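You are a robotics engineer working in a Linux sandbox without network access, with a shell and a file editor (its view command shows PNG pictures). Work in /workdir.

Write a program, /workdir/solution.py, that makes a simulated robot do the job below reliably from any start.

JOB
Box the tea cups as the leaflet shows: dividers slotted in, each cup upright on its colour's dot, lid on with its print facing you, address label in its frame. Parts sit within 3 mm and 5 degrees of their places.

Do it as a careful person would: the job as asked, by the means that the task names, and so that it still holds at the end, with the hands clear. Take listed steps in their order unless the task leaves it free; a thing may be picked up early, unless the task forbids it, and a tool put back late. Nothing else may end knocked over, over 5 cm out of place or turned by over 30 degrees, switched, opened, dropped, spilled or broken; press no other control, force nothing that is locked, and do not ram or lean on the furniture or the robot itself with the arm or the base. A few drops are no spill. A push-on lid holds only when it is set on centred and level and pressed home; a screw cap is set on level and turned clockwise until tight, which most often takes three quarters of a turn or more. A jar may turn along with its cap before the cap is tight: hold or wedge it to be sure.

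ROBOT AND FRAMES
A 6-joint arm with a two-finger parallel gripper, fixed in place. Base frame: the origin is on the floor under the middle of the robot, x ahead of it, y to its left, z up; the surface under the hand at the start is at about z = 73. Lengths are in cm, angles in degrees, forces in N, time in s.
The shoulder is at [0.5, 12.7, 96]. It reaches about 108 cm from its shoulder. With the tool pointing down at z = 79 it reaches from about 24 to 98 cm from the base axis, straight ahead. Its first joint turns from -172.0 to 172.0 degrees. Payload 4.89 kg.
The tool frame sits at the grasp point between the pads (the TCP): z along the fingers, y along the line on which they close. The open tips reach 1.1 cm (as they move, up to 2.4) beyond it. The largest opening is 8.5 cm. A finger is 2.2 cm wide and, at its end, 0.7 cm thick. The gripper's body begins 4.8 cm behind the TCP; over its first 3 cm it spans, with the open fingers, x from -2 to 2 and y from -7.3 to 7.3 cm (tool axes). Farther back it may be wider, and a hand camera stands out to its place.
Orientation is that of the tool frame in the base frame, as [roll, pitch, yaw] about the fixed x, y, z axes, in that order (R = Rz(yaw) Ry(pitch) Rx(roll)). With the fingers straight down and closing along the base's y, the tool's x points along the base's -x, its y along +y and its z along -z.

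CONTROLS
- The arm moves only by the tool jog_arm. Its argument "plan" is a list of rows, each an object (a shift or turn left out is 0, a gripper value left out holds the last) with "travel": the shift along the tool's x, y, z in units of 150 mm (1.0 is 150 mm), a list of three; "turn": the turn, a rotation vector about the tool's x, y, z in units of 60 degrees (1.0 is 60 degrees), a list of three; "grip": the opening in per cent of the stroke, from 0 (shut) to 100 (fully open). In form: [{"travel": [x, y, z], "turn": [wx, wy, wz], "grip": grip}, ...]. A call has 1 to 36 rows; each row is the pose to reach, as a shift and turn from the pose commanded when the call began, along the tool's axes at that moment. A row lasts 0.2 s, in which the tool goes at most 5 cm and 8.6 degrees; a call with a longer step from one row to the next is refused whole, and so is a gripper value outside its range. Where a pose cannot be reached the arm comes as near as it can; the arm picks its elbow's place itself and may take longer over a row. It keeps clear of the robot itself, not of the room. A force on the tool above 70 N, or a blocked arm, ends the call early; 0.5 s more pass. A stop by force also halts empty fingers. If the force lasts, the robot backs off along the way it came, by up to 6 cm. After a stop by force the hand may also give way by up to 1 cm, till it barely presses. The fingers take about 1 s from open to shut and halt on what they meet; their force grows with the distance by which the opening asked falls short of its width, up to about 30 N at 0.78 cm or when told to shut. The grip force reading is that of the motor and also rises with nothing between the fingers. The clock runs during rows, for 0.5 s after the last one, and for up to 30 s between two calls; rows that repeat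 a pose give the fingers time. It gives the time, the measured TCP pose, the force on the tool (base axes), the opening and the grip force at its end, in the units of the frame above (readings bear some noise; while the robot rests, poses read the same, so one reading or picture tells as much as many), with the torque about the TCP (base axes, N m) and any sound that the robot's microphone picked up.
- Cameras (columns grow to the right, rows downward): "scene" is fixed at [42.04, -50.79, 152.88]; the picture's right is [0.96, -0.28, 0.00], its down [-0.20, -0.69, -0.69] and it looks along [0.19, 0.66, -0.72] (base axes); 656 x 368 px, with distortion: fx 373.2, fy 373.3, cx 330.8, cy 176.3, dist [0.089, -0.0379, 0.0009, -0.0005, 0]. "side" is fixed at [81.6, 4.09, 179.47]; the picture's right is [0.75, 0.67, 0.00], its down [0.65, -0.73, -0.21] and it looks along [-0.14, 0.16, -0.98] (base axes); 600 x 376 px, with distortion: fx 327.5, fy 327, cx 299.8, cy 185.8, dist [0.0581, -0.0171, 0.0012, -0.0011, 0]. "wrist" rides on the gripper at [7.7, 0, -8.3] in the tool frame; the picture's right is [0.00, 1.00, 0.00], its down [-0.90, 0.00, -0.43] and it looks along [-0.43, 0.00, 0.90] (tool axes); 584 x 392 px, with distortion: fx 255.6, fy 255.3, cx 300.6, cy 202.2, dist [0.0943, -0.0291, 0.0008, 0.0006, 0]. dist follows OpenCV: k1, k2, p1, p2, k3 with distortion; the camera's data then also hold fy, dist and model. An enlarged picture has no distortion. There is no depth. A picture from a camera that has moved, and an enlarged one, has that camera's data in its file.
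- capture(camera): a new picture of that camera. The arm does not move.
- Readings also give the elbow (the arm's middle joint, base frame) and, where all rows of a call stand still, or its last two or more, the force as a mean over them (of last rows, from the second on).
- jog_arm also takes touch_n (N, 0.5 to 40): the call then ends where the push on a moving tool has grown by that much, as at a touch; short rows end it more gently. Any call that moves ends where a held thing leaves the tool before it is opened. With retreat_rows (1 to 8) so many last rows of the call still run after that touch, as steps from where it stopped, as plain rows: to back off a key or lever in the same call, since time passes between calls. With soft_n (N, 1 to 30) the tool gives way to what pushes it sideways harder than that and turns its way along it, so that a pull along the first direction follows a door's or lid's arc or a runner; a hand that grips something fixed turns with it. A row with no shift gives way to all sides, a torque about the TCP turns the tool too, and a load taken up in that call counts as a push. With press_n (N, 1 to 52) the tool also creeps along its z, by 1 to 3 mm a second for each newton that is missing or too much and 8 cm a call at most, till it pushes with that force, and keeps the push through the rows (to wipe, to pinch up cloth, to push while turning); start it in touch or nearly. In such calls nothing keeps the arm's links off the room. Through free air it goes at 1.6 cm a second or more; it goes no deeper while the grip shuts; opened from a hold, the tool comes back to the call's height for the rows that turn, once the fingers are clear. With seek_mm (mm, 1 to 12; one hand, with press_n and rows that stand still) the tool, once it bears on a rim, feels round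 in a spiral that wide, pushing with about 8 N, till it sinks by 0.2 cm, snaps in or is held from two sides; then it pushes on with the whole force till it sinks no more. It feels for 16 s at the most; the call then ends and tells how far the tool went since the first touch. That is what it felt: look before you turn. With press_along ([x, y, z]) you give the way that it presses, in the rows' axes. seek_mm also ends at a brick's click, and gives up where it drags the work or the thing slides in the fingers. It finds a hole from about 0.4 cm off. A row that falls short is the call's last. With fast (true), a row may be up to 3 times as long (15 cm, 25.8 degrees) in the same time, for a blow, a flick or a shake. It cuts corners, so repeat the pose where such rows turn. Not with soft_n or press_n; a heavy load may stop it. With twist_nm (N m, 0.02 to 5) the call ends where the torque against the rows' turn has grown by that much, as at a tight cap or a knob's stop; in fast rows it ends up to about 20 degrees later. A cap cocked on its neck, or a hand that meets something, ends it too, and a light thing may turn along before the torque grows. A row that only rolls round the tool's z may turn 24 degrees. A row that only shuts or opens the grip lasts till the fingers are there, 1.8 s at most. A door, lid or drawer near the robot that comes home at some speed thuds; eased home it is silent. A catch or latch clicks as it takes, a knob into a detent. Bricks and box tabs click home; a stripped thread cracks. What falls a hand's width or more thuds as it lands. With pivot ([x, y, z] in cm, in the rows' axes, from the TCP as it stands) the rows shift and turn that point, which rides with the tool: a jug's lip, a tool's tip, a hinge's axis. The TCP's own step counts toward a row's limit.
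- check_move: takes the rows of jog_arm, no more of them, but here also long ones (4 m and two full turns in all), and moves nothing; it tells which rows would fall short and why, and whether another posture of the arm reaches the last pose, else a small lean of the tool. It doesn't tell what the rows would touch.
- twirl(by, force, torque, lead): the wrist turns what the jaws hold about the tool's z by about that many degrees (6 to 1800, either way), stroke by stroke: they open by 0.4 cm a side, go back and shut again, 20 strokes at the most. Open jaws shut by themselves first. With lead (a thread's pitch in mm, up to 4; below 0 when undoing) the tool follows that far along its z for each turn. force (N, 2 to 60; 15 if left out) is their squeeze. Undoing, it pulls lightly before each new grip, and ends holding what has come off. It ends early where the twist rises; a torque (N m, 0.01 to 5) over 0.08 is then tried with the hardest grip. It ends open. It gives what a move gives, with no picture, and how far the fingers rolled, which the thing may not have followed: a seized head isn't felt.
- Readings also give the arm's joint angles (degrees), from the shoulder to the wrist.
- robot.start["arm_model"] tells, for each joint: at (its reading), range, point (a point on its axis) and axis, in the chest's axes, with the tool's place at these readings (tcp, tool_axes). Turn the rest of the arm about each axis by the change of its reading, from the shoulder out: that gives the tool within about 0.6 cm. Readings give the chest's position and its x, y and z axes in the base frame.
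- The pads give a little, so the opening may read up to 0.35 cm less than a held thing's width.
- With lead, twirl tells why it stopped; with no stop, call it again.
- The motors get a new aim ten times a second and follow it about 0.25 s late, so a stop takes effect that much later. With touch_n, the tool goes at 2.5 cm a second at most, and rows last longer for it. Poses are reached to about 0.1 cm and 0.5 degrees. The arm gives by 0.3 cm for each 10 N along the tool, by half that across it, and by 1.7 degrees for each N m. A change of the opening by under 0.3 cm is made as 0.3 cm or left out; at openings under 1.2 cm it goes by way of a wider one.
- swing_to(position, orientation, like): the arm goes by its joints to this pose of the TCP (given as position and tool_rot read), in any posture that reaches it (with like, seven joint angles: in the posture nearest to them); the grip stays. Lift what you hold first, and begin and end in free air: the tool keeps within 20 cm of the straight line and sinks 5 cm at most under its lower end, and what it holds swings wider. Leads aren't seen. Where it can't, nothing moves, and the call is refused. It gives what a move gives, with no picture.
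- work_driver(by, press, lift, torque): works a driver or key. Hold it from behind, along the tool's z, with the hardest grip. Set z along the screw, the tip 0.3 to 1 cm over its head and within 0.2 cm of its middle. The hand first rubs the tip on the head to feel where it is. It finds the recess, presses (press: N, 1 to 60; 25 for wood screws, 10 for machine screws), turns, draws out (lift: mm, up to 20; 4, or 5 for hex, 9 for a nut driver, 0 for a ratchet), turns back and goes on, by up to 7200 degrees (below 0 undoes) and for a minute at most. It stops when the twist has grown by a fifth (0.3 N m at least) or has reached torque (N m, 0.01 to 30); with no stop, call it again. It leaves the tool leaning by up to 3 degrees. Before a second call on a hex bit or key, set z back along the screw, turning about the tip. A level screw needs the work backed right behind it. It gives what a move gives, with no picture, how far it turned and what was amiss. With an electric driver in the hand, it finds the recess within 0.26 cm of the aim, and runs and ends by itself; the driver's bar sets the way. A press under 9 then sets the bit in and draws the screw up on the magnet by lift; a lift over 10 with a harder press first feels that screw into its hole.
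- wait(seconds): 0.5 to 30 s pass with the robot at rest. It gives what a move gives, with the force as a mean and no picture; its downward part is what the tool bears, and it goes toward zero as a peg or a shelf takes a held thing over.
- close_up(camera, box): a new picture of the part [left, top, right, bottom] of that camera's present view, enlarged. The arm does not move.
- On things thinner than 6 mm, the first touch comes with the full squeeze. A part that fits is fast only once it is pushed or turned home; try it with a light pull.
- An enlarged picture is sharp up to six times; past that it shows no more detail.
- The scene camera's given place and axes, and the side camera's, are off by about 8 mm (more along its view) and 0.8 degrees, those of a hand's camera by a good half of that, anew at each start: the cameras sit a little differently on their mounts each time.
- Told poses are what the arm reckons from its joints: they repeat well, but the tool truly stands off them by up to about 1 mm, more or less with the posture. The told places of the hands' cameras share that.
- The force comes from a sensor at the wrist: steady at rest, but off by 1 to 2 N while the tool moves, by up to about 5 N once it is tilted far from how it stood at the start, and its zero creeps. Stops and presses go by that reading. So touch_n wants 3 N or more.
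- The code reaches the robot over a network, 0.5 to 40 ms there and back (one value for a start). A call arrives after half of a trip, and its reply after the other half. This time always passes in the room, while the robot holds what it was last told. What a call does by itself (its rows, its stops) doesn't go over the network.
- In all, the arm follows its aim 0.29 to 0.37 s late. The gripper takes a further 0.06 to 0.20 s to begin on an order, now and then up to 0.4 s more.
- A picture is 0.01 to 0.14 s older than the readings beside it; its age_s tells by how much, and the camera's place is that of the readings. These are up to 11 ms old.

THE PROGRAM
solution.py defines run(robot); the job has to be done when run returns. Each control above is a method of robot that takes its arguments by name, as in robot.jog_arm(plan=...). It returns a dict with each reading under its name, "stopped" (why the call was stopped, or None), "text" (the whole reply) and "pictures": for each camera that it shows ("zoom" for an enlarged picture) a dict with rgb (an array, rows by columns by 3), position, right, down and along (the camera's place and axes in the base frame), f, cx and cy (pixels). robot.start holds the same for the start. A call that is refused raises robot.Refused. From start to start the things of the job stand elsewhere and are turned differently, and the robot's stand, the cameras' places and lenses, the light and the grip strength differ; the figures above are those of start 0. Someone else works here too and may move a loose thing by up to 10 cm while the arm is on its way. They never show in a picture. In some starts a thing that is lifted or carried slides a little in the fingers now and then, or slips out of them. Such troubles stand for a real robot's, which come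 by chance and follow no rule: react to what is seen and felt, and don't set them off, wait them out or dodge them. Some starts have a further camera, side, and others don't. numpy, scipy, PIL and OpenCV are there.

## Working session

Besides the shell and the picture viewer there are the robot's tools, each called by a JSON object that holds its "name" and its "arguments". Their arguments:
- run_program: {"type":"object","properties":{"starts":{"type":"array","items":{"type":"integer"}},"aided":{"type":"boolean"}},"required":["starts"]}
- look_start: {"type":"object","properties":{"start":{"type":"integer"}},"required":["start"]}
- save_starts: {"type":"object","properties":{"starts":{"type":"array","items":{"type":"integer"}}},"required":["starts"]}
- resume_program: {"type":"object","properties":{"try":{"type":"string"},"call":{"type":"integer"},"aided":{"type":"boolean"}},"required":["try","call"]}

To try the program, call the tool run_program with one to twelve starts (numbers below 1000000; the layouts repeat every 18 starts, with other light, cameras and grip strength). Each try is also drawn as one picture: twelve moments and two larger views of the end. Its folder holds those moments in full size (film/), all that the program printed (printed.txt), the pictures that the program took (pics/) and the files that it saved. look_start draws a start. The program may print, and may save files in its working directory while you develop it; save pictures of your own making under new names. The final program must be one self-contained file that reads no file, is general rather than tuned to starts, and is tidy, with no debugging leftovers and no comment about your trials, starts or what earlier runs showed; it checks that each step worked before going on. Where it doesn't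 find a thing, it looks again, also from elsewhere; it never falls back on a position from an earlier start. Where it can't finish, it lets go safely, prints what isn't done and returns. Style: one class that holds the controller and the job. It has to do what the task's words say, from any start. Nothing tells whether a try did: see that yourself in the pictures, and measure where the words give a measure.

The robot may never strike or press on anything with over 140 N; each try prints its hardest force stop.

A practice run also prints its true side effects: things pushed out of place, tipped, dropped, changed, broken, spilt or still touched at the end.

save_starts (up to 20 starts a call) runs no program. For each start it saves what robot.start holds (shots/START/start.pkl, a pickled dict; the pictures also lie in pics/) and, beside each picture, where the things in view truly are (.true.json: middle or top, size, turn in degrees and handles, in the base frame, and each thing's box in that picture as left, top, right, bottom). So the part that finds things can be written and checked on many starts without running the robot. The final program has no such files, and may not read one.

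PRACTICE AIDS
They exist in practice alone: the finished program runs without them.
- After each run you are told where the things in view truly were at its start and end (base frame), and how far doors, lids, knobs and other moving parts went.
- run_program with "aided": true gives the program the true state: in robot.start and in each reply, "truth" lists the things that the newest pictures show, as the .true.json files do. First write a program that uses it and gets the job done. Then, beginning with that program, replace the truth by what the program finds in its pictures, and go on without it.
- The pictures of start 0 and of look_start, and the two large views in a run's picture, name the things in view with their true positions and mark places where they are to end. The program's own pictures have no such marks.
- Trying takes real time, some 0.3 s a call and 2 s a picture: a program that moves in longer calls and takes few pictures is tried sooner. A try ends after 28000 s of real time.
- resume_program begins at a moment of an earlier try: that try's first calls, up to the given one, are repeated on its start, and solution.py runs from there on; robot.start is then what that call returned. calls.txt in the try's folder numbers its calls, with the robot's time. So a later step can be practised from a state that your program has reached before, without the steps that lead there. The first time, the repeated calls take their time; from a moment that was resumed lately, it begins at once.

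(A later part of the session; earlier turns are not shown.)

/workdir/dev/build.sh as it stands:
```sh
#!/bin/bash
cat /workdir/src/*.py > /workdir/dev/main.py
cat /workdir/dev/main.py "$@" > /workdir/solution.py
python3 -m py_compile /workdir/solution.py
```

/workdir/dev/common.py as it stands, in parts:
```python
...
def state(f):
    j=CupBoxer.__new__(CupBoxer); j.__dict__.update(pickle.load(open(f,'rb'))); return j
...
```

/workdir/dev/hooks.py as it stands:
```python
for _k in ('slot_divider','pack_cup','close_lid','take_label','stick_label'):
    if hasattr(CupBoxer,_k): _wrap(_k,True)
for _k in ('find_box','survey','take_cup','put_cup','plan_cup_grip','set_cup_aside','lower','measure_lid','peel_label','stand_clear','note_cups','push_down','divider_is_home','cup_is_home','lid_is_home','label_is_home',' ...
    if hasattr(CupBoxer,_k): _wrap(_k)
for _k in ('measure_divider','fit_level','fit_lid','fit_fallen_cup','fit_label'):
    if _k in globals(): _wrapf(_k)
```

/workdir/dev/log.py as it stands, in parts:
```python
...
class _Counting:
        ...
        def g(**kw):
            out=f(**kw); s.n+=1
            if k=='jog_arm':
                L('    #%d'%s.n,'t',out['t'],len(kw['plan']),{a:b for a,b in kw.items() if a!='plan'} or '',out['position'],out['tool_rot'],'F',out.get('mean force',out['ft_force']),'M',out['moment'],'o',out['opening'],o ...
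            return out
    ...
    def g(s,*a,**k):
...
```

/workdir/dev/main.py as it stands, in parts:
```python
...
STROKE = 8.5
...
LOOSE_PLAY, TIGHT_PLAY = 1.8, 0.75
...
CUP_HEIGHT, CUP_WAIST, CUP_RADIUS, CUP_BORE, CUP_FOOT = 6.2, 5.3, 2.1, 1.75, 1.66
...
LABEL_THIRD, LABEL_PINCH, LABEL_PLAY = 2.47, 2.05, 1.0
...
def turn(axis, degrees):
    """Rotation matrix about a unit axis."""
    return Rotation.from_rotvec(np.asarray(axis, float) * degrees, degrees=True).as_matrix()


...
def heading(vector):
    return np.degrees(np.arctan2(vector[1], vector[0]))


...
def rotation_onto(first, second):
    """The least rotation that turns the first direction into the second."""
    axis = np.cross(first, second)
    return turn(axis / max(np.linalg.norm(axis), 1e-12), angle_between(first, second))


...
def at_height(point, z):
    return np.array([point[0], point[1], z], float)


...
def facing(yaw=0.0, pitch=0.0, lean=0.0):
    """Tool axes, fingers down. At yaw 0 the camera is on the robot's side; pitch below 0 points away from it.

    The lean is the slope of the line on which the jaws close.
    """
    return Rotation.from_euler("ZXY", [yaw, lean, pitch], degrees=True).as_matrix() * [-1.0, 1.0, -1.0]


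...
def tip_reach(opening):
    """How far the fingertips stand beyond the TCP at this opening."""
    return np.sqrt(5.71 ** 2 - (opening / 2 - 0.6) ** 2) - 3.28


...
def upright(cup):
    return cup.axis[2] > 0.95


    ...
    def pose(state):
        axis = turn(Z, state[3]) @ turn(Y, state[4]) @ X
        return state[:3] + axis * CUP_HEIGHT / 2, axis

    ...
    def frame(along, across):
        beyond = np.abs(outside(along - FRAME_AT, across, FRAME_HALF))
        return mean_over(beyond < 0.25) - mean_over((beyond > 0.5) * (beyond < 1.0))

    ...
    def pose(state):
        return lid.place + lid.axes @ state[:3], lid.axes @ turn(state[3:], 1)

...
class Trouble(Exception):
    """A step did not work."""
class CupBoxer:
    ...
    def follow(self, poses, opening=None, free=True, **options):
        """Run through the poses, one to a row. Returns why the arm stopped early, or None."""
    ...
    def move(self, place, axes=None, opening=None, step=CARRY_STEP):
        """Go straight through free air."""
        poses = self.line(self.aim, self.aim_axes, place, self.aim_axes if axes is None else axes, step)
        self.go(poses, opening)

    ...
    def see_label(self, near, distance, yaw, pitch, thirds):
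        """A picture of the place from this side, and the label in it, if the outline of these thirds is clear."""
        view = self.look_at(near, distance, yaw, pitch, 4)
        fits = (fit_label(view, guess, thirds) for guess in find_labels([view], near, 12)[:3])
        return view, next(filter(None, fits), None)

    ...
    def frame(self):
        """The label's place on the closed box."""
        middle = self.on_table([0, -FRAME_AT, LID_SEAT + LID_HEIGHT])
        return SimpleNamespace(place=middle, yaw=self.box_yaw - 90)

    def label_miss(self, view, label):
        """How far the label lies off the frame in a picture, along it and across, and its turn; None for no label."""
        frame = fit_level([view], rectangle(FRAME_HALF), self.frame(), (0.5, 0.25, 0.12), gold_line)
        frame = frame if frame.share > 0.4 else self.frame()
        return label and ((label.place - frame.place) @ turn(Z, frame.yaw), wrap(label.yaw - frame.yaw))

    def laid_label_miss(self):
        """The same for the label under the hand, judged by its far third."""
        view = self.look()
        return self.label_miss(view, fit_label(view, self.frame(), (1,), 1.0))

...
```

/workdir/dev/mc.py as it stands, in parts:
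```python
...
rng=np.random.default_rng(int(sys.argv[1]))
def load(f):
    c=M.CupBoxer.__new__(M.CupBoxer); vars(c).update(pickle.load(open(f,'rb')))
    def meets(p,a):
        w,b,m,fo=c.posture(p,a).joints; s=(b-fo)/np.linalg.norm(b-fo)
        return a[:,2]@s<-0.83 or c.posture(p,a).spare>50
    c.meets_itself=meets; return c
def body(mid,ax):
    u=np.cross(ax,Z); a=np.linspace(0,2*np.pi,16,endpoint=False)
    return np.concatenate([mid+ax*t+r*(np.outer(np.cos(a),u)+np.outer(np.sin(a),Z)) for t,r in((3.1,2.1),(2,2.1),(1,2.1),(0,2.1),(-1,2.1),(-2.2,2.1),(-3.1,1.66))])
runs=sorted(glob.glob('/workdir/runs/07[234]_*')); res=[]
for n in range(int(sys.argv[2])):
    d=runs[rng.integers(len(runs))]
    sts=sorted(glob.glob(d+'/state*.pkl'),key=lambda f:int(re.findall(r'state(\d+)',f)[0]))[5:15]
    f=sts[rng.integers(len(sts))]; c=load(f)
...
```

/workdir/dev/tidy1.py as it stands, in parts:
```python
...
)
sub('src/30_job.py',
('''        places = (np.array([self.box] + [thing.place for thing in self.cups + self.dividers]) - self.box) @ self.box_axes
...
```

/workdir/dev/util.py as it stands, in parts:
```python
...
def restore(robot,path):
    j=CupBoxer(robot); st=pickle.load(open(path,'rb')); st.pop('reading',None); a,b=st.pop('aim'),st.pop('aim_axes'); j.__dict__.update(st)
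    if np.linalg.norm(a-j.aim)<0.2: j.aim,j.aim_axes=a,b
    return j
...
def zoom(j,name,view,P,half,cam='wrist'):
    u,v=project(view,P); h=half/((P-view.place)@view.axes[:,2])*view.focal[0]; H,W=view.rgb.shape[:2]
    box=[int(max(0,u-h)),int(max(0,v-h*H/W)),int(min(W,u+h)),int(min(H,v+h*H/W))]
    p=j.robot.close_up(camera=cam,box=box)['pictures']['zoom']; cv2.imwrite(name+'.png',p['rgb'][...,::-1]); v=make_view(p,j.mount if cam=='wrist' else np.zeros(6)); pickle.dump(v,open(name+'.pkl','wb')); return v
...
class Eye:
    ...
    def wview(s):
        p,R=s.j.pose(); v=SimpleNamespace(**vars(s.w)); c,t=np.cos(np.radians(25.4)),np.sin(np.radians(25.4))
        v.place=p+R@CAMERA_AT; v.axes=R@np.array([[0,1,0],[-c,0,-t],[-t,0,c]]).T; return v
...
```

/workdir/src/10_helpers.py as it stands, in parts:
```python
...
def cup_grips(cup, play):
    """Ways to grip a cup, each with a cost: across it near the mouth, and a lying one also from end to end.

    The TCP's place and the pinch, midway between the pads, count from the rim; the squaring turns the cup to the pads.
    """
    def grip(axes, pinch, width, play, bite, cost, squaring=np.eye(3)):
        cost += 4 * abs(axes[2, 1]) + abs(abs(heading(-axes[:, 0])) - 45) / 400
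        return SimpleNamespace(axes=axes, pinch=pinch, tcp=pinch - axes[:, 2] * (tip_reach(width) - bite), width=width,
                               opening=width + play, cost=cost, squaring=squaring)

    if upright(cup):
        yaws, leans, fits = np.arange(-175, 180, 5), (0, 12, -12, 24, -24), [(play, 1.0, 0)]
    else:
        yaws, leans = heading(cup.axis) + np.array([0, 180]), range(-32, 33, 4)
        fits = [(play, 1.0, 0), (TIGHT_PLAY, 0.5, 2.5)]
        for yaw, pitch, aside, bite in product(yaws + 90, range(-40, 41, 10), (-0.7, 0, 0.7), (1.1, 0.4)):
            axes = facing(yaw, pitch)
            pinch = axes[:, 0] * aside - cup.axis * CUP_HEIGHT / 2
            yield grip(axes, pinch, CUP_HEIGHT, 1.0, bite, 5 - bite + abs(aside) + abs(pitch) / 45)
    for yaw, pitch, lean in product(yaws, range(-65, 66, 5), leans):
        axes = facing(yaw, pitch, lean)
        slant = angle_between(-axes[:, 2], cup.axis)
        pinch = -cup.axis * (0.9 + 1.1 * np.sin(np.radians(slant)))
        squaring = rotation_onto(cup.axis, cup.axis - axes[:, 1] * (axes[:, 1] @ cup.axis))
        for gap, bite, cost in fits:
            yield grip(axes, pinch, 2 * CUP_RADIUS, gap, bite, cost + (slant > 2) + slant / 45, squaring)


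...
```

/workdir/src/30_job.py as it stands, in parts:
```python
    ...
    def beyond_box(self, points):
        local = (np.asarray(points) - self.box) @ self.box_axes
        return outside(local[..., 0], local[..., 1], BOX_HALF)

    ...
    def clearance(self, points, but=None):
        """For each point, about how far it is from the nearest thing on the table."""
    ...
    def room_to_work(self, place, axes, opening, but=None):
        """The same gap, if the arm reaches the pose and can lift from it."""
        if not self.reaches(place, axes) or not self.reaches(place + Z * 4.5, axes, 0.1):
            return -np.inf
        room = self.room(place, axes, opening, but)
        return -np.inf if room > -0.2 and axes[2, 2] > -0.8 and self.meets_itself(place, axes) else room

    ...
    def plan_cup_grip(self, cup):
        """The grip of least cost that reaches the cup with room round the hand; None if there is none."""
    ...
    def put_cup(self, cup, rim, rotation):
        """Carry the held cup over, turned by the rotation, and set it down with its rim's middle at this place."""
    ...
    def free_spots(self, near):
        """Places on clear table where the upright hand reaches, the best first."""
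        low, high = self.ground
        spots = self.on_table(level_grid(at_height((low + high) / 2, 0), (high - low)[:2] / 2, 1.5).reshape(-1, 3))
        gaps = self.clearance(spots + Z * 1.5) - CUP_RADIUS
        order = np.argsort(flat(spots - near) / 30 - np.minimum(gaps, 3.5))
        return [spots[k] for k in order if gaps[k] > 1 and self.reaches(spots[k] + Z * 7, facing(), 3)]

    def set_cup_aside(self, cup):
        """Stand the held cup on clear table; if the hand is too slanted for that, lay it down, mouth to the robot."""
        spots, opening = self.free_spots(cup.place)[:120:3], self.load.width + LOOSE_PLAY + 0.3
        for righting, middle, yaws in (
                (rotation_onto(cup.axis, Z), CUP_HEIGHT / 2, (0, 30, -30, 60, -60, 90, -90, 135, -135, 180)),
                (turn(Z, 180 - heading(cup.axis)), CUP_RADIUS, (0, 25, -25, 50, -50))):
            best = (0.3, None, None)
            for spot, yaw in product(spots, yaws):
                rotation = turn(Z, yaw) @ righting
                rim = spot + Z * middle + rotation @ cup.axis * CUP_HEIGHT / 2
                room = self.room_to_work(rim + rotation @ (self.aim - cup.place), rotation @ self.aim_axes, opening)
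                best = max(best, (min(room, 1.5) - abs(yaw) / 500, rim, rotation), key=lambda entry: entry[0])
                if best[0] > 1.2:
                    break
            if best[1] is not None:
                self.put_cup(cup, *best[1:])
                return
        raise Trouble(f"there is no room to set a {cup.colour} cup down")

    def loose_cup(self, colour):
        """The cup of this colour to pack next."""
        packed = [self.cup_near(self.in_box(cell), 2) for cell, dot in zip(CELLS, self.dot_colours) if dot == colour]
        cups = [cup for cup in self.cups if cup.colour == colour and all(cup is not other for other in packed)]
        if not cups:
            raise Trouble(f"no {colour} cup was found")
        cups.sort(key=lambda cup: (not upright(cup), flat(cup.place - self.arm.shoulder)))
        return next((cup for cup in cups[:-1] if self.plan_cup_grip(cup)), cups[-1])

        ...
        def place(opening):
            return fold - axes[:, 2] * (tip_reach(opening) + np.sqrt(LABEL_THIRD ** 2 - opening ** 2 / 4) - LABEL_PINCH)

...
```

```bash
cd /workdir && for r in 077_start217 079_start215 078_start216; do echo == $r; grep -c check_move runs/$r/calls.txt; grep "^< plan_cup\|^< measure_fallen\|^> put_cup\|^!!\|^< lower\| o [0-9.]* [123][0-9]\.[0-9] *$" runs/$r/log.txt | cut -c1-230 | head -34; done
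```

```text
== 077_start217
136
< measure_fallen_cup {place=[72.46, 21.25, 75.68] axis=[-0.46, -0.89, 0.01] colour=white}
< plan_cup_grip {axes=R[-180.0, 20.0, 153.0] pinch=[0.84, 3.06, -0.27] tcp=[0.39, 3.28, 1.09] width=6.20 opening=7.20 cost=5.79 squaring=R[0.0, 0.0, 0.0]}
< lower -0.04
    #441 t 883.9 3  [72.88, 24.54, 76.74] [180.0, 20.1, 152.8] F [-0.54, 0.94, -0.38] M [-0.19, -0.1, -0.08] o 6.2 27.9 
> put_cup {place=[72.46, 21.25, 75.68] axis=[-0.46, -0.89, 0.01] colour=white} [58.77, 19.94, 75.17] R[0.0, 0.0, -63.0] #441
    #442 t 890.4 27  [61.9, 21.14, 89.43] [-179.8, 20.1, 90.1] F [0.0, 0.8, -0.9] M [-0.1, -0.01, -0.02] o 6.2 28.0 
< lower 0.77
< measure_fallen_cup {place=[58.76, 19.55, 75.32] axis=[-1.0, 0.0, -0.01] colour=white}
< plan_cup_grip {axes=R[-180.0, 0.0, -90.0] pinch=[3.1, -0.01, 0.04] tcp=[3.1, -0.01, 0.79] width=6.20 opening=7.20 cost=4.01 squaring=R[0.0, 0.0, 0.0]}
< lower -0.01
    #493 t 918.6 3  [61.91, 19.54, 76.12] [-179.7, 0.0, -90.2] F [-0.34, 1.53, -0.48] M [-0.22, -0.02, -0.02] o 6.16 27.3 
> put_cup {place=[58.76, 19.55, 75.32] axis=[-1.0, 0.0, -0.01] colour=white} [58.77, 19.94, 75.1] R[0.0, 0.0, 0.0] #493
    #494 t 923.0 16  [61.9, 19.97, 89.15] [-179.7, 0.0, -90.2] F [0.1, 1.5, -1.1] M [-0.22, -0.01, -0.02] o 6.16 27.5 
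< lower 0.54
< measure_fallen_cup {place=[58.73, 19.86, 75.34] axis=[-1.0, 0.0, -0.01] colour=white}
< plan_cup_grip {axes=R[180.0, 0.0, -90.0] pinch=[3.1, -0.0, 0.02] tcp=[3.1, -0.0, 0.77] width=6.20 opening=7.20 cost=4.01 squaring=R[0.0, 0.0, 0.0]}
< lower -0.00
    #549 t 953.6 3  [61.8, 19.83, 76.13] [179.8, -0.1, -90.0] F [-0.78, 1.79, 0.15] M [-0.25, -0.17, 0.0] o 6.16 27.2 
> put_cup {place=[58.73, 19.86, 75.34] axis=[-1.0, 0.0, -0.01] colour=white} [58.77, 19.94, 75.12] R[0.0, 0.0, 0.0] #549
    #550 t 957.7 15  [61.84, 19.9, 89.13] [179.8, -0.1, -90.0] F [-0.5, 1.8, -1.2] M [-0.24, -0.09, -0.02] o 6.16 27.6 
< lower 0.56
< measure_fallen_cup {place=[58.79, 19.96, 75.39] axis=[-1.0, 0.0, -0.01] colour=white}
< plan_cup_grip {axes=R[-173.0, 55.0, -174.0] pinch=[1.54, -0.0, 0.01] tcp=[0.53, 0.05, 0.72] width=4.20 opening=6.00 cost=2.17 squaring=R[-0.0, 0.0, 0.0]}
< lower 0.01
    #606 t 990.4 3  [59.35, 19.95, 76.11] [-173.0, 54.9, -174.3] F [0.09, 3.65, -0.66] M [-0.35, -0.08, -0.48] o 4.2 27.8 
    #607 t 992.2 6  [59.29, 20.03, 77.09] [-173.0, 54.8, -174.3] F [0.2, 3.0, -1.7] M [-0.29, -0.07, -0.43] o 4.2 27.5 
> put_cup {place=[58.81, 19.92, 76.39] axis=[-1.0, 0.0, -0.01] colour=white} [61.87, 19.94, 79.24] R[174.0, 90.0, -126.0] #607
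    #608 t 999.7 34  [62.15, 20.59, 87.84] [179.7, -35.3, -115.8] F [0.9, -0.5, -0.6] M [0.03, 0.04, -0.11] o 4.2 27.8 
< lower 0.43
< plan_cup_grip {axes=R[180.0, 0.0, 130.0] pinch=[0.0, 0.0, -0.9] tcp=[0.0, 0.0, 0.33] width=4.20 opening=6.00 cost=0.01 squaring=R[-0.0, 0.0, 0.0]}
< lower 0.00
    #618 t 1019.2 3  [61.73, 19.52, 79.58] [179.9, 0.0, 129.9] F [0.03, 1.29, 0.13] M [-0.19, -0.02, 0.01] o 4.2 27.1 
> put_cup {place=[61.69, 19.52, 79.24] axis=[0.0, 0.0, 1.0] colour=white} [80.05, 17.18, 80.54] R[0.0, 0.0, 5.0] #618
    #619 t 1025.9 30  [80.03, 17.24, 88.66] [179.7, 0.1, 134.9] F [-0.7, 1.8, -0.6] M [-0.26, -0.12, -0.02] o 4.2 27.3 
== 079_start215
97
< plan_cup_grip {axes=R[180.0, 0.0, 165.0] pinch=[0.82, 2.99, -0.11] tcp=[0.82, 2.99, 0.64] width=6.20 opening=7.20 cost=3.97 squaring=R[0.0, 0.0, 0.0]}
< measure_fallen_cup {place=[67.89, 7.64, 74.74] axis=[-0.27, -0.96, -0.01] colour=yellow}
< plan_cup_grip {axes=R[180.0, 0.0, 164.0] pinch=[0.84, 2.98, 0.02] tcp=[0.84, 2.98, 0.77] width=6.20 opening=7.20 cost=3.97 squaring=R[0.0, 0.0, 0.0]}
< lower -0.00
    #261 t 550.6 3  [68.74, 10.58, 75.51] [179.9, 0.0, 164.3] F [-0.68, 0.62, 0.84] M [-0.11, -0.13, -0.01] o 6.19 28.5 
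> put_cup {place=[67.89, 7.64, 74.74] axis=[-0.27, -0.96, -0.01] colour=yellow} [60.78, 33.03, 75.04] R[0.0, 0.0, -99.0] #261
    #262 t 559.0 36  [63.56, 31.69, 89.05] [-179.7, -0.1, 65.2] F [-0.2, 0.5, -0.7] M [-0.07, -0.03, -0.01] o 6.19 28.6 
    #263 t 559.9 1  [63.56, 31.7, 89.03] [179.9, 0.2, 64.8] F [-0.1, 0.2, -0.6] M [-0.02, -0.03, 0.0] o 6.19 28.2 
    #264 t 566.1 28 {'touch_n': 4} [63.65, 31.71, 75.54] [179.9, 0.2, 64.7] F [-0.3, 0.5, 0.5] M [-0.08, -0.03, 0.01] o 6.19 28.1 
< lower 0.03
< plan_cup_grip {axes=R[180.0, 50.0, 155.0] pinch=[1.46, -0.68, 0.01] tcp=[0.61, -0.28, 0.8] width=4.20 opening=6.00 cost=1.95 squaring=R[-0.0, 0.0, 0.0]}
< measure_fallen_cup {place=[60.8, 33.08, 75.18] axis=[-0.91, 0.42, -0.01] colour=yellow}
< plan_cup_grip {axes=R[180.0, 50.0, 155.0] pinch=[1.47, -0.68, 0.02] tcp=[0.61, -0.28, 0.81] width=4.20 opening=6.00 cost=1.96 squaring=R[-0.0, 0.0, 0.0]}
< lower -0.01
    #338 t 589.7 3  [61.41, 32.81, 75.96] [180.0, 50.0, 155.2] F [-0.95, -0.24, -1.02] M [0.02, -0.23, 0.09] o 4.22 27.9 
> put_cup {place=[60.8, 33.08, 75.18] axis=[-0.91, 0.42, -0.01] colour=yellow} [62.09, 33.22, 79.16] R[92.0, 65.0, 67.0] #339
    #340 t 596.8 32  [62.85, 32.9, 87.58] [-179.9, -40.6, 154.7] F [-0.3, -0.2, -1.0] M [-0.02, -0.01, -0.02] o 4.22 28.0 
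< lower 0.44
< plan_cup_grip {axes=R[180.0, 0.0, 135.0] pinch=[0.0, -0.0, -0.9] tcp=[0.0, -0.0, 0.33] width=4.20 opening=6.00 cost=0.00 squaring=R[-0.0, 0.0, -0.0]}
< plan_cup_grip {axes=R[180.0, 0.0, 135.0] pinch=[0.0, -0.0, -0.9] tcp=[0.0, -0.0, 0.33] width=4.20 opening=6.00 cost=0.00 squaring=R[-0.0, 0.0, -0.0]}
< lower 0.00
    #350 t 615.0 3  [61.91, 33.28, 79.5] [-179.9, -0.2, 135.3] F [-0.48, -0.04, 0.65] M [-0.01, -0.08, 0.03] o 3.99 28.2 
> put_cup {place=[61.94, 33.25, 79.16] axis=[0.0, 0.0, 1.0] colour=yellow} [84.92, 21.85, 80.46] R[0.0, 0.0, -0.0] #350
    #351 t 622.9 36  [84.92, 21.92, 88.54] [-179.9, -0.3, 135.3] F [-1.3, 0.1, -0.3] M [-0.02, -0.18, 0.0] o 3.99 28.7 
    #352 t 623.8 1  [84.93, 21.92, 88.54] [-179.9, -0.2, 135.3] F [-1.3, 0.0, -0.4] M [-0.01, -0.19, -0.01] o 3.99 28.5 
< lower 0.18
< plan_cup_grip {axes=R[180.0, 0.0, 135.0] pinch=[-0.0, -0.0, -0.9] tcp=[0.0, -0.0, 0.33] width=4.20 opening=6.00 cost=0.00 squaring=R[0.0, 0.0, 0.0]}
< lower 0.02
    #364 t 643.0 3  [71.85, 33.5, 79.51] [180.0, -0.1, 134.8] F [-0.73, 0.0, 0.06] M [-0.01, -0.1, 0.02] o 4.03 28.8 
> put_cup {place=[71.82, 33.54, 79.16] axis=[0.0, 0.0, 1.0] colour=white} [80.05, 2.24, 80.46] R[0.0, 0.0, 0.0] #364
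    #365 t 650.9 36  [78.28, 8.94, 88.65] [180.0, -0.1, 134.8] F [-1.1, -0.2, 0.8] M [0.02, -0.16, -0.02] o 4.03 29.2 
    #366 t 653.1 8  [80.03, 2.23, 88.65] [-180.0, -0.1, 135.3] F [-0.7, 0.3, -0.4] M [-0.04, -0.11, 0.0] o 4.03 28.6 
< lower 0.22
< plan_cup_grip {axes=R[180.0, 0.0, 135.0] pinch=[-0.0, -0.0, -0.9] tcp=[0.0, -0.0, 0.33] width=4.20 opening=6.00 cost=0.00 squaring=R[0.0, 0.0, 0.0]}
== 078_start216
8
< measure_fallen_cup {place=[69.71, 32.3, 75.17] axis=[-0.77, -0.63, -0.01] colour=green}
< plan_cup_grip {axes=R[-180.0, 25.0, -141.0] pinch=[1.47, 1.2, 0.01] tcp=[1.07, 0.87, 1.13] width=4.20 opening=6.00 cost=2.47 squaring=R[0.0, 0.0, -0.0]}
< lower 0.02
    #385 t 824.5 3  [70.8, 33.17, 76.32] [-180.0, 25.1, -140.8] F [0.92, -0.9, 1.88] M [0.04, 0.25, 0.08] o 4.2 36.6 
> put_cup {place=[69.71, 32.3, 75.17] axis=[-0.77, -0.63, -0.01] colour=green} [69.98, 32.5, 79.11] R[-91.0, 51.0, 9.0] #386
    #387 t 832.0 34  [69.84, 33.58, 86.79] [-179.6, -65.2, -81.0] F [-0.7, -0.3, -1.0] M [-0.01, -0.02, 0.13] o 4.2 36.7 
< lower 0.38
< plan_cup_grip {axes=R[180.0, 0.0, 135.0] pinch=[0.0, -0.0, -0.9] tcp=[0.0, -0.0, 0.33] width=4.20 opening=6.00 cost=0.00 squaring=R[0.0, 0.0, 0.0]}
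< lower -0.05
    #398 t 853.2 3  [70.17, 32.2, 79.42] [-179.8, -0.2, 135.0] F [0.45, 0.43, 0.87] M [-0.04, 0.11, 0.03] o 4.2 36.4 
> put_cup {place=[70.13, 32.21, 79.11] axis=[-0.0, -0.0, 1.0] colour=green} [70.01, 16.87, 80.41] R[0.0, 0.0, -0.0] #398
    #399 t 859.3 27  [70.01, 16.92, 88.47] [-179.8, -0.2, 135.0] F [0.2, 0.8, -0.4] M [-0.11, 0.02, 0.02] o 4.2 36.1 
< lower 0.19
```

```bash
cd /workdir && python3 - <<'E'
s=open('src/30_job.py').read()
a=s.index('    def set_cup_aside'); b=s.index('    def loose_cup')
s=s[:a]+'''    def set_cup_aside(self, cup):
        """Stand the held cup on clear table; failing that, lay it where a slanted hand can take it by the mouth."""
        spots, opening = self.free_spots(cup.place)[:120:3], self.load.width + LOOSE_PLAY + 0.3
        for righting, middle, yaws in (
                (rotation_onto(cup.axis, Z), CUP_HEIGHT / 2, (0, 30, -30, 60, -60, 90, -90, 135, -135, 180)),
                (turn(Z, 180 - heading(cup.axis)), CUP_RADIUS, (0, 25, -25, 50, -50))):
            best = (0.3, None, None)
            for spot, yaw in product(spots, yaws):
                rotation = turn(Z, yaw) @ righting
                rim = spot + Z * middle + rotation @ cup.axis * CUP_HEIGHT / 2
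                room = self.room_to_work(rim + rotation @ (self.aim - cup.place), rotation @ self.aim_axes, opening)
                if middle == CUP_RADIUS and room > best[0]:
                    room = min(room + 0.4, self.room_to_work(rim + Z * 1.6, facing(yaw, -45), STROKE - 2))
                best = max(best, (min(room, 1.5) - abs(yaw) / 500, rim, rotation), key=lambda entry: entry[0])
                if best[0] > 1.2:
                    break
            if best[1] is not None:
                self.put_cup(cup, *best[1:])
                return
        raise Trouble(f"there is no room to set a {cup.colour} cup down")

'''+s[b:]
open('src/30_job.py','w').write(s)
E
dev/build.sh
cat > dev/mc2.py <<'E'
exec(open('/workdir/dev/mc.py').read().split('runs=')[0])
runs=sorted(glob.glob('/workdir/runs/07[234]_*')); res=[]
for n in range(int(sys.argv[2])):
    d=runs[rng.integers(len(runs))]
    sts=sorted(glob.glob(d+'/state*.pkl'),key=lambda f:int(re.findall(r'state(\d+)',f)[0]))[5:15]
    f=sts[rng.integers(len(sts))]; c=load(f)
    loose=[k for k in c.cups if c.beyond_box(k.place)>0]
    if not loose: continue
    k=loose[rng.integers(len(loose))]; c.cups=[o for o in c.cups if o is not k]
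    for _ in range(200):
        t=rng.random(); mid=M.at_height(k.place*(1-t)+c.box*t+rng.normal(0,6,3),c.table+2.1); ax=M.turn(Z,rng.uniform(0,360))@M.X
        if c.clearance(body(mid,ax)).min()>0: break
    else: continue
    way=np.cross(ax,Z)*rng.choice([-1,1])
    for _ in range(int(rng.uniform(0,15)/0.1)):
        if c.clearance(body(mid+way*0.1,ax)).min()<-0.1: break
        mid=mid+way*0.1
    c.cups.append(NS(place=mid+ax*3.1,axis=ax,colour='x')); chain=[]; t0=time.time()
    def put(cup,rim,rot): c.cups.append(NS(place=rim,axis=rot@cup.axis,colour='x'))
    c.put_cup=put
    for _ in range(5):
        cup=c.cups[-1]; g=c.plan_cup_grip(cup)
        if g is None: chain.append('NONE'); break
        c.cups.pop(); c.aim,c.aim_axes=cup.place+g.tcp,g.axes; c.load=NS(width=g.width-0.1)
        chain.append('end' if g.width>5 else 'up' if M.upright(cup) else 'across')
        if M.upright(cup) and g.axes[2,2]<-0.999: chain.append('OK'); break
        try: c.set_cup_aside(NS(place=c.aim-g.tcp+g.pinch-g.squaring@g.pinch,axis=g.squaring@cup.axis,colour='x'))
        except M.Trouble: chain.append('NOSPOT'); break
    res.append(' '.join(chain))
    if chain[-1]!='OK' or len(chain)>4: print(f[14:],res[-1],mid.round(0),c.cups[-1].place.round(0),'%.0fs'%(time.time()-t0))
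for k,v in collections.Counter(res).most_common(): print(v,k)
E
(python3 dev/mc2.py 3 70 > /tmp/a.txt &  python3 dev/mc2.py 4 70 > /tmp/b.txt; wait); cat /tmp/a.txt /tmp/b.txt
```

```text
072_start77/state131.pkl NONE [67. 45. 75.] [67. 42. 75.] 4s
074_start217/state287.pkl NONE [88. 65. 75.] [91. 65. 75.] 0s
073_start93/state244.pkl NONE [103.  46.  75.] [103.  49.  75.] 0s
072_start77/state148.pkl NONE [90. 52. 75.] [93. 53. 75.] 1s
074_start209/state154.pkl NONE [107.  37.  75.] [110.  37.  75.] 0s
27 end across up OK
20 across up OK
18 across across up OK
5 NONE
074_start210/state285.pkl NONE [101.  53.  75.] [99. 55. 75.] 0s
072_start82/state197.pkl NONE [106.  30.  75.] [103.  29.  75.] 1s
072_start74/state130.pkl NONE [78. -6. 75.] [77. -9. 75.] 4s
073_start86/state157.pkl NONE [72. 48. 75.] [73. 45. 75.] 4s
27 end across up OK
22 across up OK
17 across across up OK
4 NONE
```

```bash
cd /workdir && sed -i 's/product(yaws + 90, range(-40, 41, 10)/product(yaws + 90, range(-60, 61, 10)/' src/10_helpers.py && cat dev/l10.py; ls runs/074_start212/state*; grep -n "" runs/074_start212/log.txt | sed -n '/> stick_label/,$p' | cut -c1-210
```

```text
CASES=[('060_start187',298),('060_start167',345),('060_start157',310),('060_start171',371)]
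def run(robot):
    j=pick_case(robot,CASES)
    e=Eye(j)
    P=j.frame().place+[0,1.5,0.7]
    def m(tag):
        miss=j.laid_label_miss()
        print(tag,miss and (miss[0][:2].round(2).tolist(),round(float(miss[1]),1)),j.reading['opening'],j.reading['position'],j.reading.get('mean force',j.reading['ft_force']))
        zoom(j,tag+'w',e.wview(),P,6)
    def leave():
        m('a')
        def fingertip(opening):
            return j.aim_axes @ [0, -opening / 2, tip_reach(opening)]
        rest = j.aim + fingertip(LABEL_PLAY) - Z * 0.08
        for opening in np.arange(LABEL_PLAY, 3.1, 0.4):
            j.follow([(rest - fingertip(opening), j.aim_axes)] * 3, opening, free=False); m('b%.1f'%opening)
        j.move(j.aim + Z * 1.5, step=0.3); m('c')
        j.move(j.aim + Z * 4)
    CupBoxer.leave_label=lambda s: leave()
    j.take_label()
    j.stick_label()
    print(j.label_is_home())
runs/074_start212/state102.pkl
runs/074_start212/state120.pkl
runs/074_start212/state134.pkl
runs/074_start212/state158.pkl
runs/074_start212/state172.pkl
runs/074_start212/state186.pkl
runs/074_start212/state215.pkl
runs/074_start212/state229.pkl
runs/074_start212/state243.pkl
runs/074_start212/state257.pkl
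runs/074_start212/state271.pkl
runs/074_start212/state284.pkl
runs/074_start212/state308.pkl
runs/074_start212/state332.pkl
runs/074_start212/state36.pkl
runs/074_start212/state363.pkl
runs/074_start212/state374.pkl
runs/074_start212/state52.pkl
runs/074_start212/state69.pkl
runs/074_start212/state85.pkl
784:> stick_label #374
785:    #375 t 823.6 19  [82.57, 13.61, 88.58] [-151.7, 0.1, -179.9] F [0.7, -1.1, 0.8] M [0.16, 0.11, 0.01] o 0.05 20.1 
786:> lay_label {place=[82.5, 13.6, 81.12] yaw=-89.93 pinch=1.95} #375
787:    #376 t 827.3 15  [82.56, 16.17, 84.08] [-151.7, 0.1, -179.9] F [1.3, -0.3, 0.8] M [0.07, 0.07, 0.0] o 0.05 19.4 
788:  look laid_label_miss #377
789:  = fit_level {place=[82.63, 13.67, 81.12] yaw=-90.27 share=1.00}
790:  = fit_label {place=[82.63, 13.67, 81.12] yaw=-90.27 share=1.00}
791:> label_miss view {place=[82.63, 13.67, 81.12] yaw=-90.27 share=1.00} #377
792:  = fit_level {place=[82.47, 13.56, 81.12] yaw=-89.85 share=1.00}
793:< label_miss [[-0.11, 0.16, 0.0] -0.42]
794:    #378 t 831.0 15  [82.52, 13.54, 88.03] [-152.1, -0.1, -179.9] F [0.2, 0.2, -0.1] M [-0.09, 0.04, 0.02] o 0.05 19.1 
795:    #379 t 834.6 15  [82.42, 16.14, 84.0] [-152.1, -0.1, -179.9] F [2.2, -0.9, 0.5] M [0.11, 0.17, -0.04] o 0.05 19.2 
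796:  look laid_label_miss #380
797:  = fit_level {place=[82.47, 13.64, 81.12] yaw=-90.18 share=1.00}
798:  = fit_label {place=[82.47, 13.64, 81.12] yaw=-90.18 share=1.00}
799:> label_miss view {place=[82.47, 13.64, 81.12] yaw=-90.18 share=1.00} #380
800:  = fit_level {place=[82.41, 13.64, 81.12] yaw=-90.00 share=1.00}
801:< label_miss [[0.01, 0.06, 0.0] -0.19]
802:    #381 t 837.9 13  [82.37, 14.29, 84.08] [168.0, 0.3, -179.9] F [-0.3, 1.1, 0.3] M [-0.2, -0.05, 0.02] o 0.05 19.0 
803:> lower [82.37, 14.26, 83.05] 4 0.10 #381
804:    #382 t 839.2 10 {'touch_n': 4} [82.37, 14.27, 83.84] [168.0, 0.3, -179.9] F [-0.6, 0.6, 0.3] M [-0.11, -0.13, 0.0] o 0.05 20.1 stopped in row 4: the force on the tool changed by as much as was asked; th
805:< lower 0.79
806:    #383 t 840.5 3  [82.36, 14.26, 83.65] [168.0, 0.2, -179.9] F [-1.02, 0.0, 1.06] M [-0.02, -0.17, -0.01] o 0.99 0.0 
807:> lower [82.37, 14.27, 81.29] 8 0.20 #383
808:    #384 t 841.9 13 {'touch_n': 8} [82.38, 14.23, 83.61] [168.1, 0.2, -179.9] F [0.0, -0.3, 2.0] M [0.02, -0.09, 0.0] o 0.99 0.0 stopped in row 5: the force on the tool changed by as much as was asked; the 
809:< lower 2.32
810:  look laid_label_miss #385
811:  = fit_level {place=[82.48, 13.56, 81.12] yaw=-89.91 share=1.00}
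812:  = fit_label {place=[82.48, 13.56, 81.12] yaw=-89.91 share=1.00}
813:> label_miss view {place=[82.48, 13.56, 81.12] yaw=-89.91 share=1.00} #385
814:  = fit_level {place=[82.44, 13.72, 81.12] yaw=-90.00 share=0.96}
815:< label_miss [[0.15, 0.04, 0.0] 0.09]
816:> leave_label #385
817:    #386 t 843.2 3  [82.35, 14.21, 83.61] [168.1, 0.2, -179.9] F [-1.29, -0.43, 2.96] M [0.01, -0.05, 0.0] o 0.99 0.1 
818:    #387 t 844.5 3  [82.44, 14.43, 83.63] [168.2, 0.2, -180.0] F [-1.9, -1.01, 3.57] M [-0.13, -0.01, 0.02] o 1.4 0.4 
819:    #388 t 845.7 3  [82.43, 14.63, 83.67] [168.3, 0.2, 180.0] F [-0.64, 0.55, 3.48] M [-0.27, -0.03, 0.01] o 1.79 0.1 
820:    #389 t 846.9 3  [82.4, 14.8, 83.69] [167.9, 0.0, -179.9] F [-0.78, 0.23, 3.62] M [-0.19, -0.06, 0.03] o 2.21 0.1 
821:    #390 t 848.2 3  [82.43, 15.01, 83.7] [168.0, 0.0, -179.9] F [-0.51, 0.89, 4.09] M [-0.16, -0.05, 0.02] o 2.6 0.1 
822:    #391 t 849.4 3  [82.39, 15.2, 83.72] [168.1, 0.0, -179.9] F [-0.8, 0.48, 3.9] M [-0.24, -0.05, 0.02] o 3.04 0.1 
823:    #392 t 851.3 6  [82.37, 15.24, 85.11] [168.0, 0.0, -179.9] F [-0.5, 0.5, -0.2] M [-0.12, -0.08, 0.01] o 3.04 0.1 
824:    #393 t 852.9 5  [82.42, 15.24, 89.08] [168.0, 0.0, -179.9] F [0.0, 0.4, 0.0] M [-0.08, -0.02, 0.01] o 2.99 0.0 
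825:> label_is_home #393
826:    #394 t 855.0 7  [86.05, 13.52, 86.61] [-180.0, -20.1, -179.8] F [-0.2, 0.0, -0.4] M [-0.02, -0.02, 0.03] o 8.51 0.1 
827:  look label_lies_right #395
828:  = fit_level {place=[82.53, 13.22, 81.12] yaw=270.10 share=1.00}
829:  = fit_label {place=[82.53, 13.22, 81.12] yaw=270.10 share=1.00}
830:> label_miss view {place=[82.53, 13.22, 81.12] yaw=270.10 share=1.00} #395
831:  = fit_level {place=[82.48, 13.71, 81.12] yaw=-89.97 share=1.00}
832:< label_miss [[0.49, 0.05, 0.0] 0.06]
833:< label_is_home False
834:> stand_clear #395
835:    #396 t 856.8 4  [86.07, 13.55, 88.95] [-180.0, -20.0, -179.8] F [-0.7, 0.0, -0.5] M [-0.02, -0.09, 0.02] o 8.51 0.0 
```

```bash
cd /workdir && cat > dev/l11.py <<'E'
def run(robot):
    j=restore(_Counting(robot,385),'/workdir/runs/074_start212/state374.pkl')
    j.aim,j.aim_axes=j.pose()
    e=Eye(j)
    P=j.frame().place+[0,1.5,0.7]
    def m(tag):
        miss=j.laid_label_miss()
        print(tag,miss and (miss[0][:2].round(2).tolist(),round(float(miss[1]),1)),j.reading['opening'],j.reading['position'],j.reading.get('mean force',j.reading['ft_force']))
        zoom(j,tag+'w',e.wview(),P,6)
    m('a')
    def fingertip(opening):
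        return j.aim_axes @ [0, -opening / 2, tip_reach(opening)]
    rest = j.aim + fingertip(LABEL_PLAY) - Z * 0.08
    for opening in np.arange(LABEL_PLAY, 3.1, 0.4):
        j.follow([(rest - fingertip(opening), j.aim_axes)] * 3, opening, free=False); m('b%.1f'%opening)
    j.move(j.aim + Z * 1.5, step=0.3); m('c')
    j.move(j.aim + Z * 4)
    print(j.label_miss(*j.see_label(j.frame().place, 16, 0, 20, (-1, 0, 1))))
E
dev/build.sh dev/log.py dev/util.py dev/l11.py
```

```text
(no output)
```

{"name": "resume_program", "arguments": {"try": "074_start212", "call": 385}}

```text
start 212: the program ran to its end; ended at 856 s after 28 calls; force stops 0; side effects: none; picture: runs/080_start212/film.png
truly, at the start (base frame, cm): long divider middle [65.0, 28.0, 75.5], turned -90.0 degrees; short divider middle [77.5, -2.0, 75.5], turned -90.0 degrees; short divider middle [82.0, -2.0, 75.5], turned -90.0 degrees; short divider middle [86.5, -2.0, 75.5], turned -90.0 degrees; short divider middle [91.0, -2.0, 75.5], turned -90.0 degrees; blue tea cup middle [82.9, 59.6, 76.1], turned 71.0 degrees; green tea cup middle [92.9, 51.8, 76.1], turned 72.0 degrees; yellow tea cup middle [60.2, 58.3, 76.1], turned 29.0 degrees; red tea cup middle [69.8, 42.7, 76.1], turned -111.0 degrees; white tea cup middle [59.8, 48.8, 76.1], turned 95.0 degrees; yellow tea cup middle [85.9, 43.6, 76.1], turned -96.0 degrees; red tea cup middle [57.4, 33.2, 76.1], turned -65.0 degrees; white tea cup middle [69.8, 53.0, 76.1], turned 10.0 degrees; blue tea cup middle [81.5, 50.3, 76.1], turned 78.0 degrees; green tea cup middle [77.2, 39.3, 76.1], turned 17.0 degrees; gift box lid middle [63.2, -5.1, 77.8], turned -88.0 degrees
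truly, at the end (base frame, cm): long divider middle [82.5, 22.0, 76.2], turned -90.0 degrees; short divider middle [82.5, 29.3, 76.2], turned 0.0 degrees; short divider middle [82.5, 24.5, 76.2], turned 0.0 degrees; short divider middle [82.5, 14.7, 76.2], turned 0.0 degrees; short divider middle [82.5, 19.6, 76.2], turned 0.0 degrees; blue tea cup middle [80.0, 31.9, 77.3], turned 71.0 degrees; green tea cup middle [80.0, 26.9, 77.3], turned 72.0 degrees; yellow tea cup middle [84.9, 31.9, 77.3], turned 27.0 degrees; red tea cup middle [80.0, 17.1, 77.3], turned -112.0 degrees; white tea cup middle [85.0, 22.1, 77.3], turned 96.0 degrees; yellow tea cup middle [80.0, 22.1, 77.3], turned -93.0 degrees; red tea cup middle [85.0, 27.0, 77.3], turned -64.0 degrees; white tea cup middle [80.1, 12.3, 77.3], turned 10.0 degrees; blue tea cup middle [84.9, 17.2, 77.3], turned 76.0 degrees; green tea cup middle [85.0, 12.3, 77.3], turned 42.0 degrees; gift box lid middle [82.5, 22.1, 79.0], turned -90.0 degrees
a ([0.16, 0.03], 0.1) 0.99 [82.37, 14.23, 83.59] [0.0, -0.3, 2.0]
b1.0 ([0.33, 0.01], -0.0) 0.99 [82.4, 14.22, 83.6] [-2.37, -0.74, 4.63]
b1.4 ([0.32, 0.02], -0.0) 1.4 [82.43, 14.44, 83.65] [-0.61, -0.61, 3.78]
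b1.8 ([0.33, 0.01], -0.0) 1.79 [82.42, 14.59, 83.69] [-0.69, -0.12, 3.57]
b2.2 ([0.33, 0.01], -0.0) 2.21 [82.4, 14.78, 83.72] [-0.55, -0.9, 3.83]
b2.6 ([0.33, 0.01], -0.0) 2.65 [82.39, 15.01, 83.73] [-0.01, -0.72, 2.86]
b3.0 ([0.33, 0.01], 0.0) 3.04 [82.34, 15.22, 83.74] [-0.47, -0.69, 3.31]
c ([0.32, 0.01], 0.1) 3.04 [82.37, 15.25, 85.06] [0.0, 0.9, -0.2]
None
```

```bash
cd /workdir && ls runs/080_start212; python3 - <<'E'
import cv2,numpy as np
d='runs/080_start212/'
ims=[cv2.imread(d+n+'w.png') for n in ('a','b1.0','b1.4','b2.2','b3.0','c')]
ims=[cv2.resize(i,(584,392)) for i in ims]
import pickle,glob,sys
sys.path.insert(0,'dev')
fs=sorted(glob.glob(d+'v*.pkl')); ex=[pickle.load(open(f,'rb')).rgb[...,::-1] for f in (fs[1],fs[-2],fs[-1])]
cv2.imwrite('v/m.png',np.vstack([np.hstack(ims[:3]),np.hstack(ims[3:]),np.hstack(ex)]))
E
tail -12 runs/080_start212/log.txt | cut -c1-200
```

```text
aw.pkl
aw.png
b1.0w.pkl
b1.0w.png
b1.4w.pkl
b1.4w.png
b1.8w.pkl
b1.8w.png
b2.2w.pkl
b2.2w.png
b2.6w.pkl
b2.6w.png
b3.0w.pkl
b3.0w.png
calls.txt
cw.pkl
cw.png
film
film.png
log.txt
pics
printed.txt
solution.py
v387___init__.pkl
v388_laid_label_miss.pkl
v391_laid_label_miss.pkl
v394_laid_label_miss.pkl
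v397_laid_label_miss.pkl
v400_laid_label_miss.pkl
v403_laid_label_miss.pkl
v406_laid_label_miss.pkl
v409_laid_label_miss.pkl
v413_run.pkl
< label_miss [[0.32, 0.01, 0.0] 0.09]
    #411 t 853.4 5  [82.37, 15.24, 89.08] [168.0, 0.0, -180.0] F [-0.8, -0.1, -0.3] M [-0.03, -0.12, 0.0] o 3.04 0.1 
    #412 t 855.5 7  [86.01, 13.58, 86.63] [180.0, -20.1, -179.9] F [-0.5, -0.6, 1.3] M [0.06, -0.14, 0.01] o 8.51 0.1 
  look run #413
  = fit_level {place=[82.48, 13.31, 81.12] yaw=270.16 share=0.70}
  = fit_label None
  = fit_level {place=[82.48, 18.93, 81.12] yaw=-0.40 share=0.13}
  = fit_label None
  = fit_level {place=[80.7, 3.55, 81.12] yaw=179.63 share=0.23}
  = fit_label None
> label_miss view None #413
  = fit_level {place=[82.47, 13.67, 81.12] yaw=-89.99 share=1.00}
```

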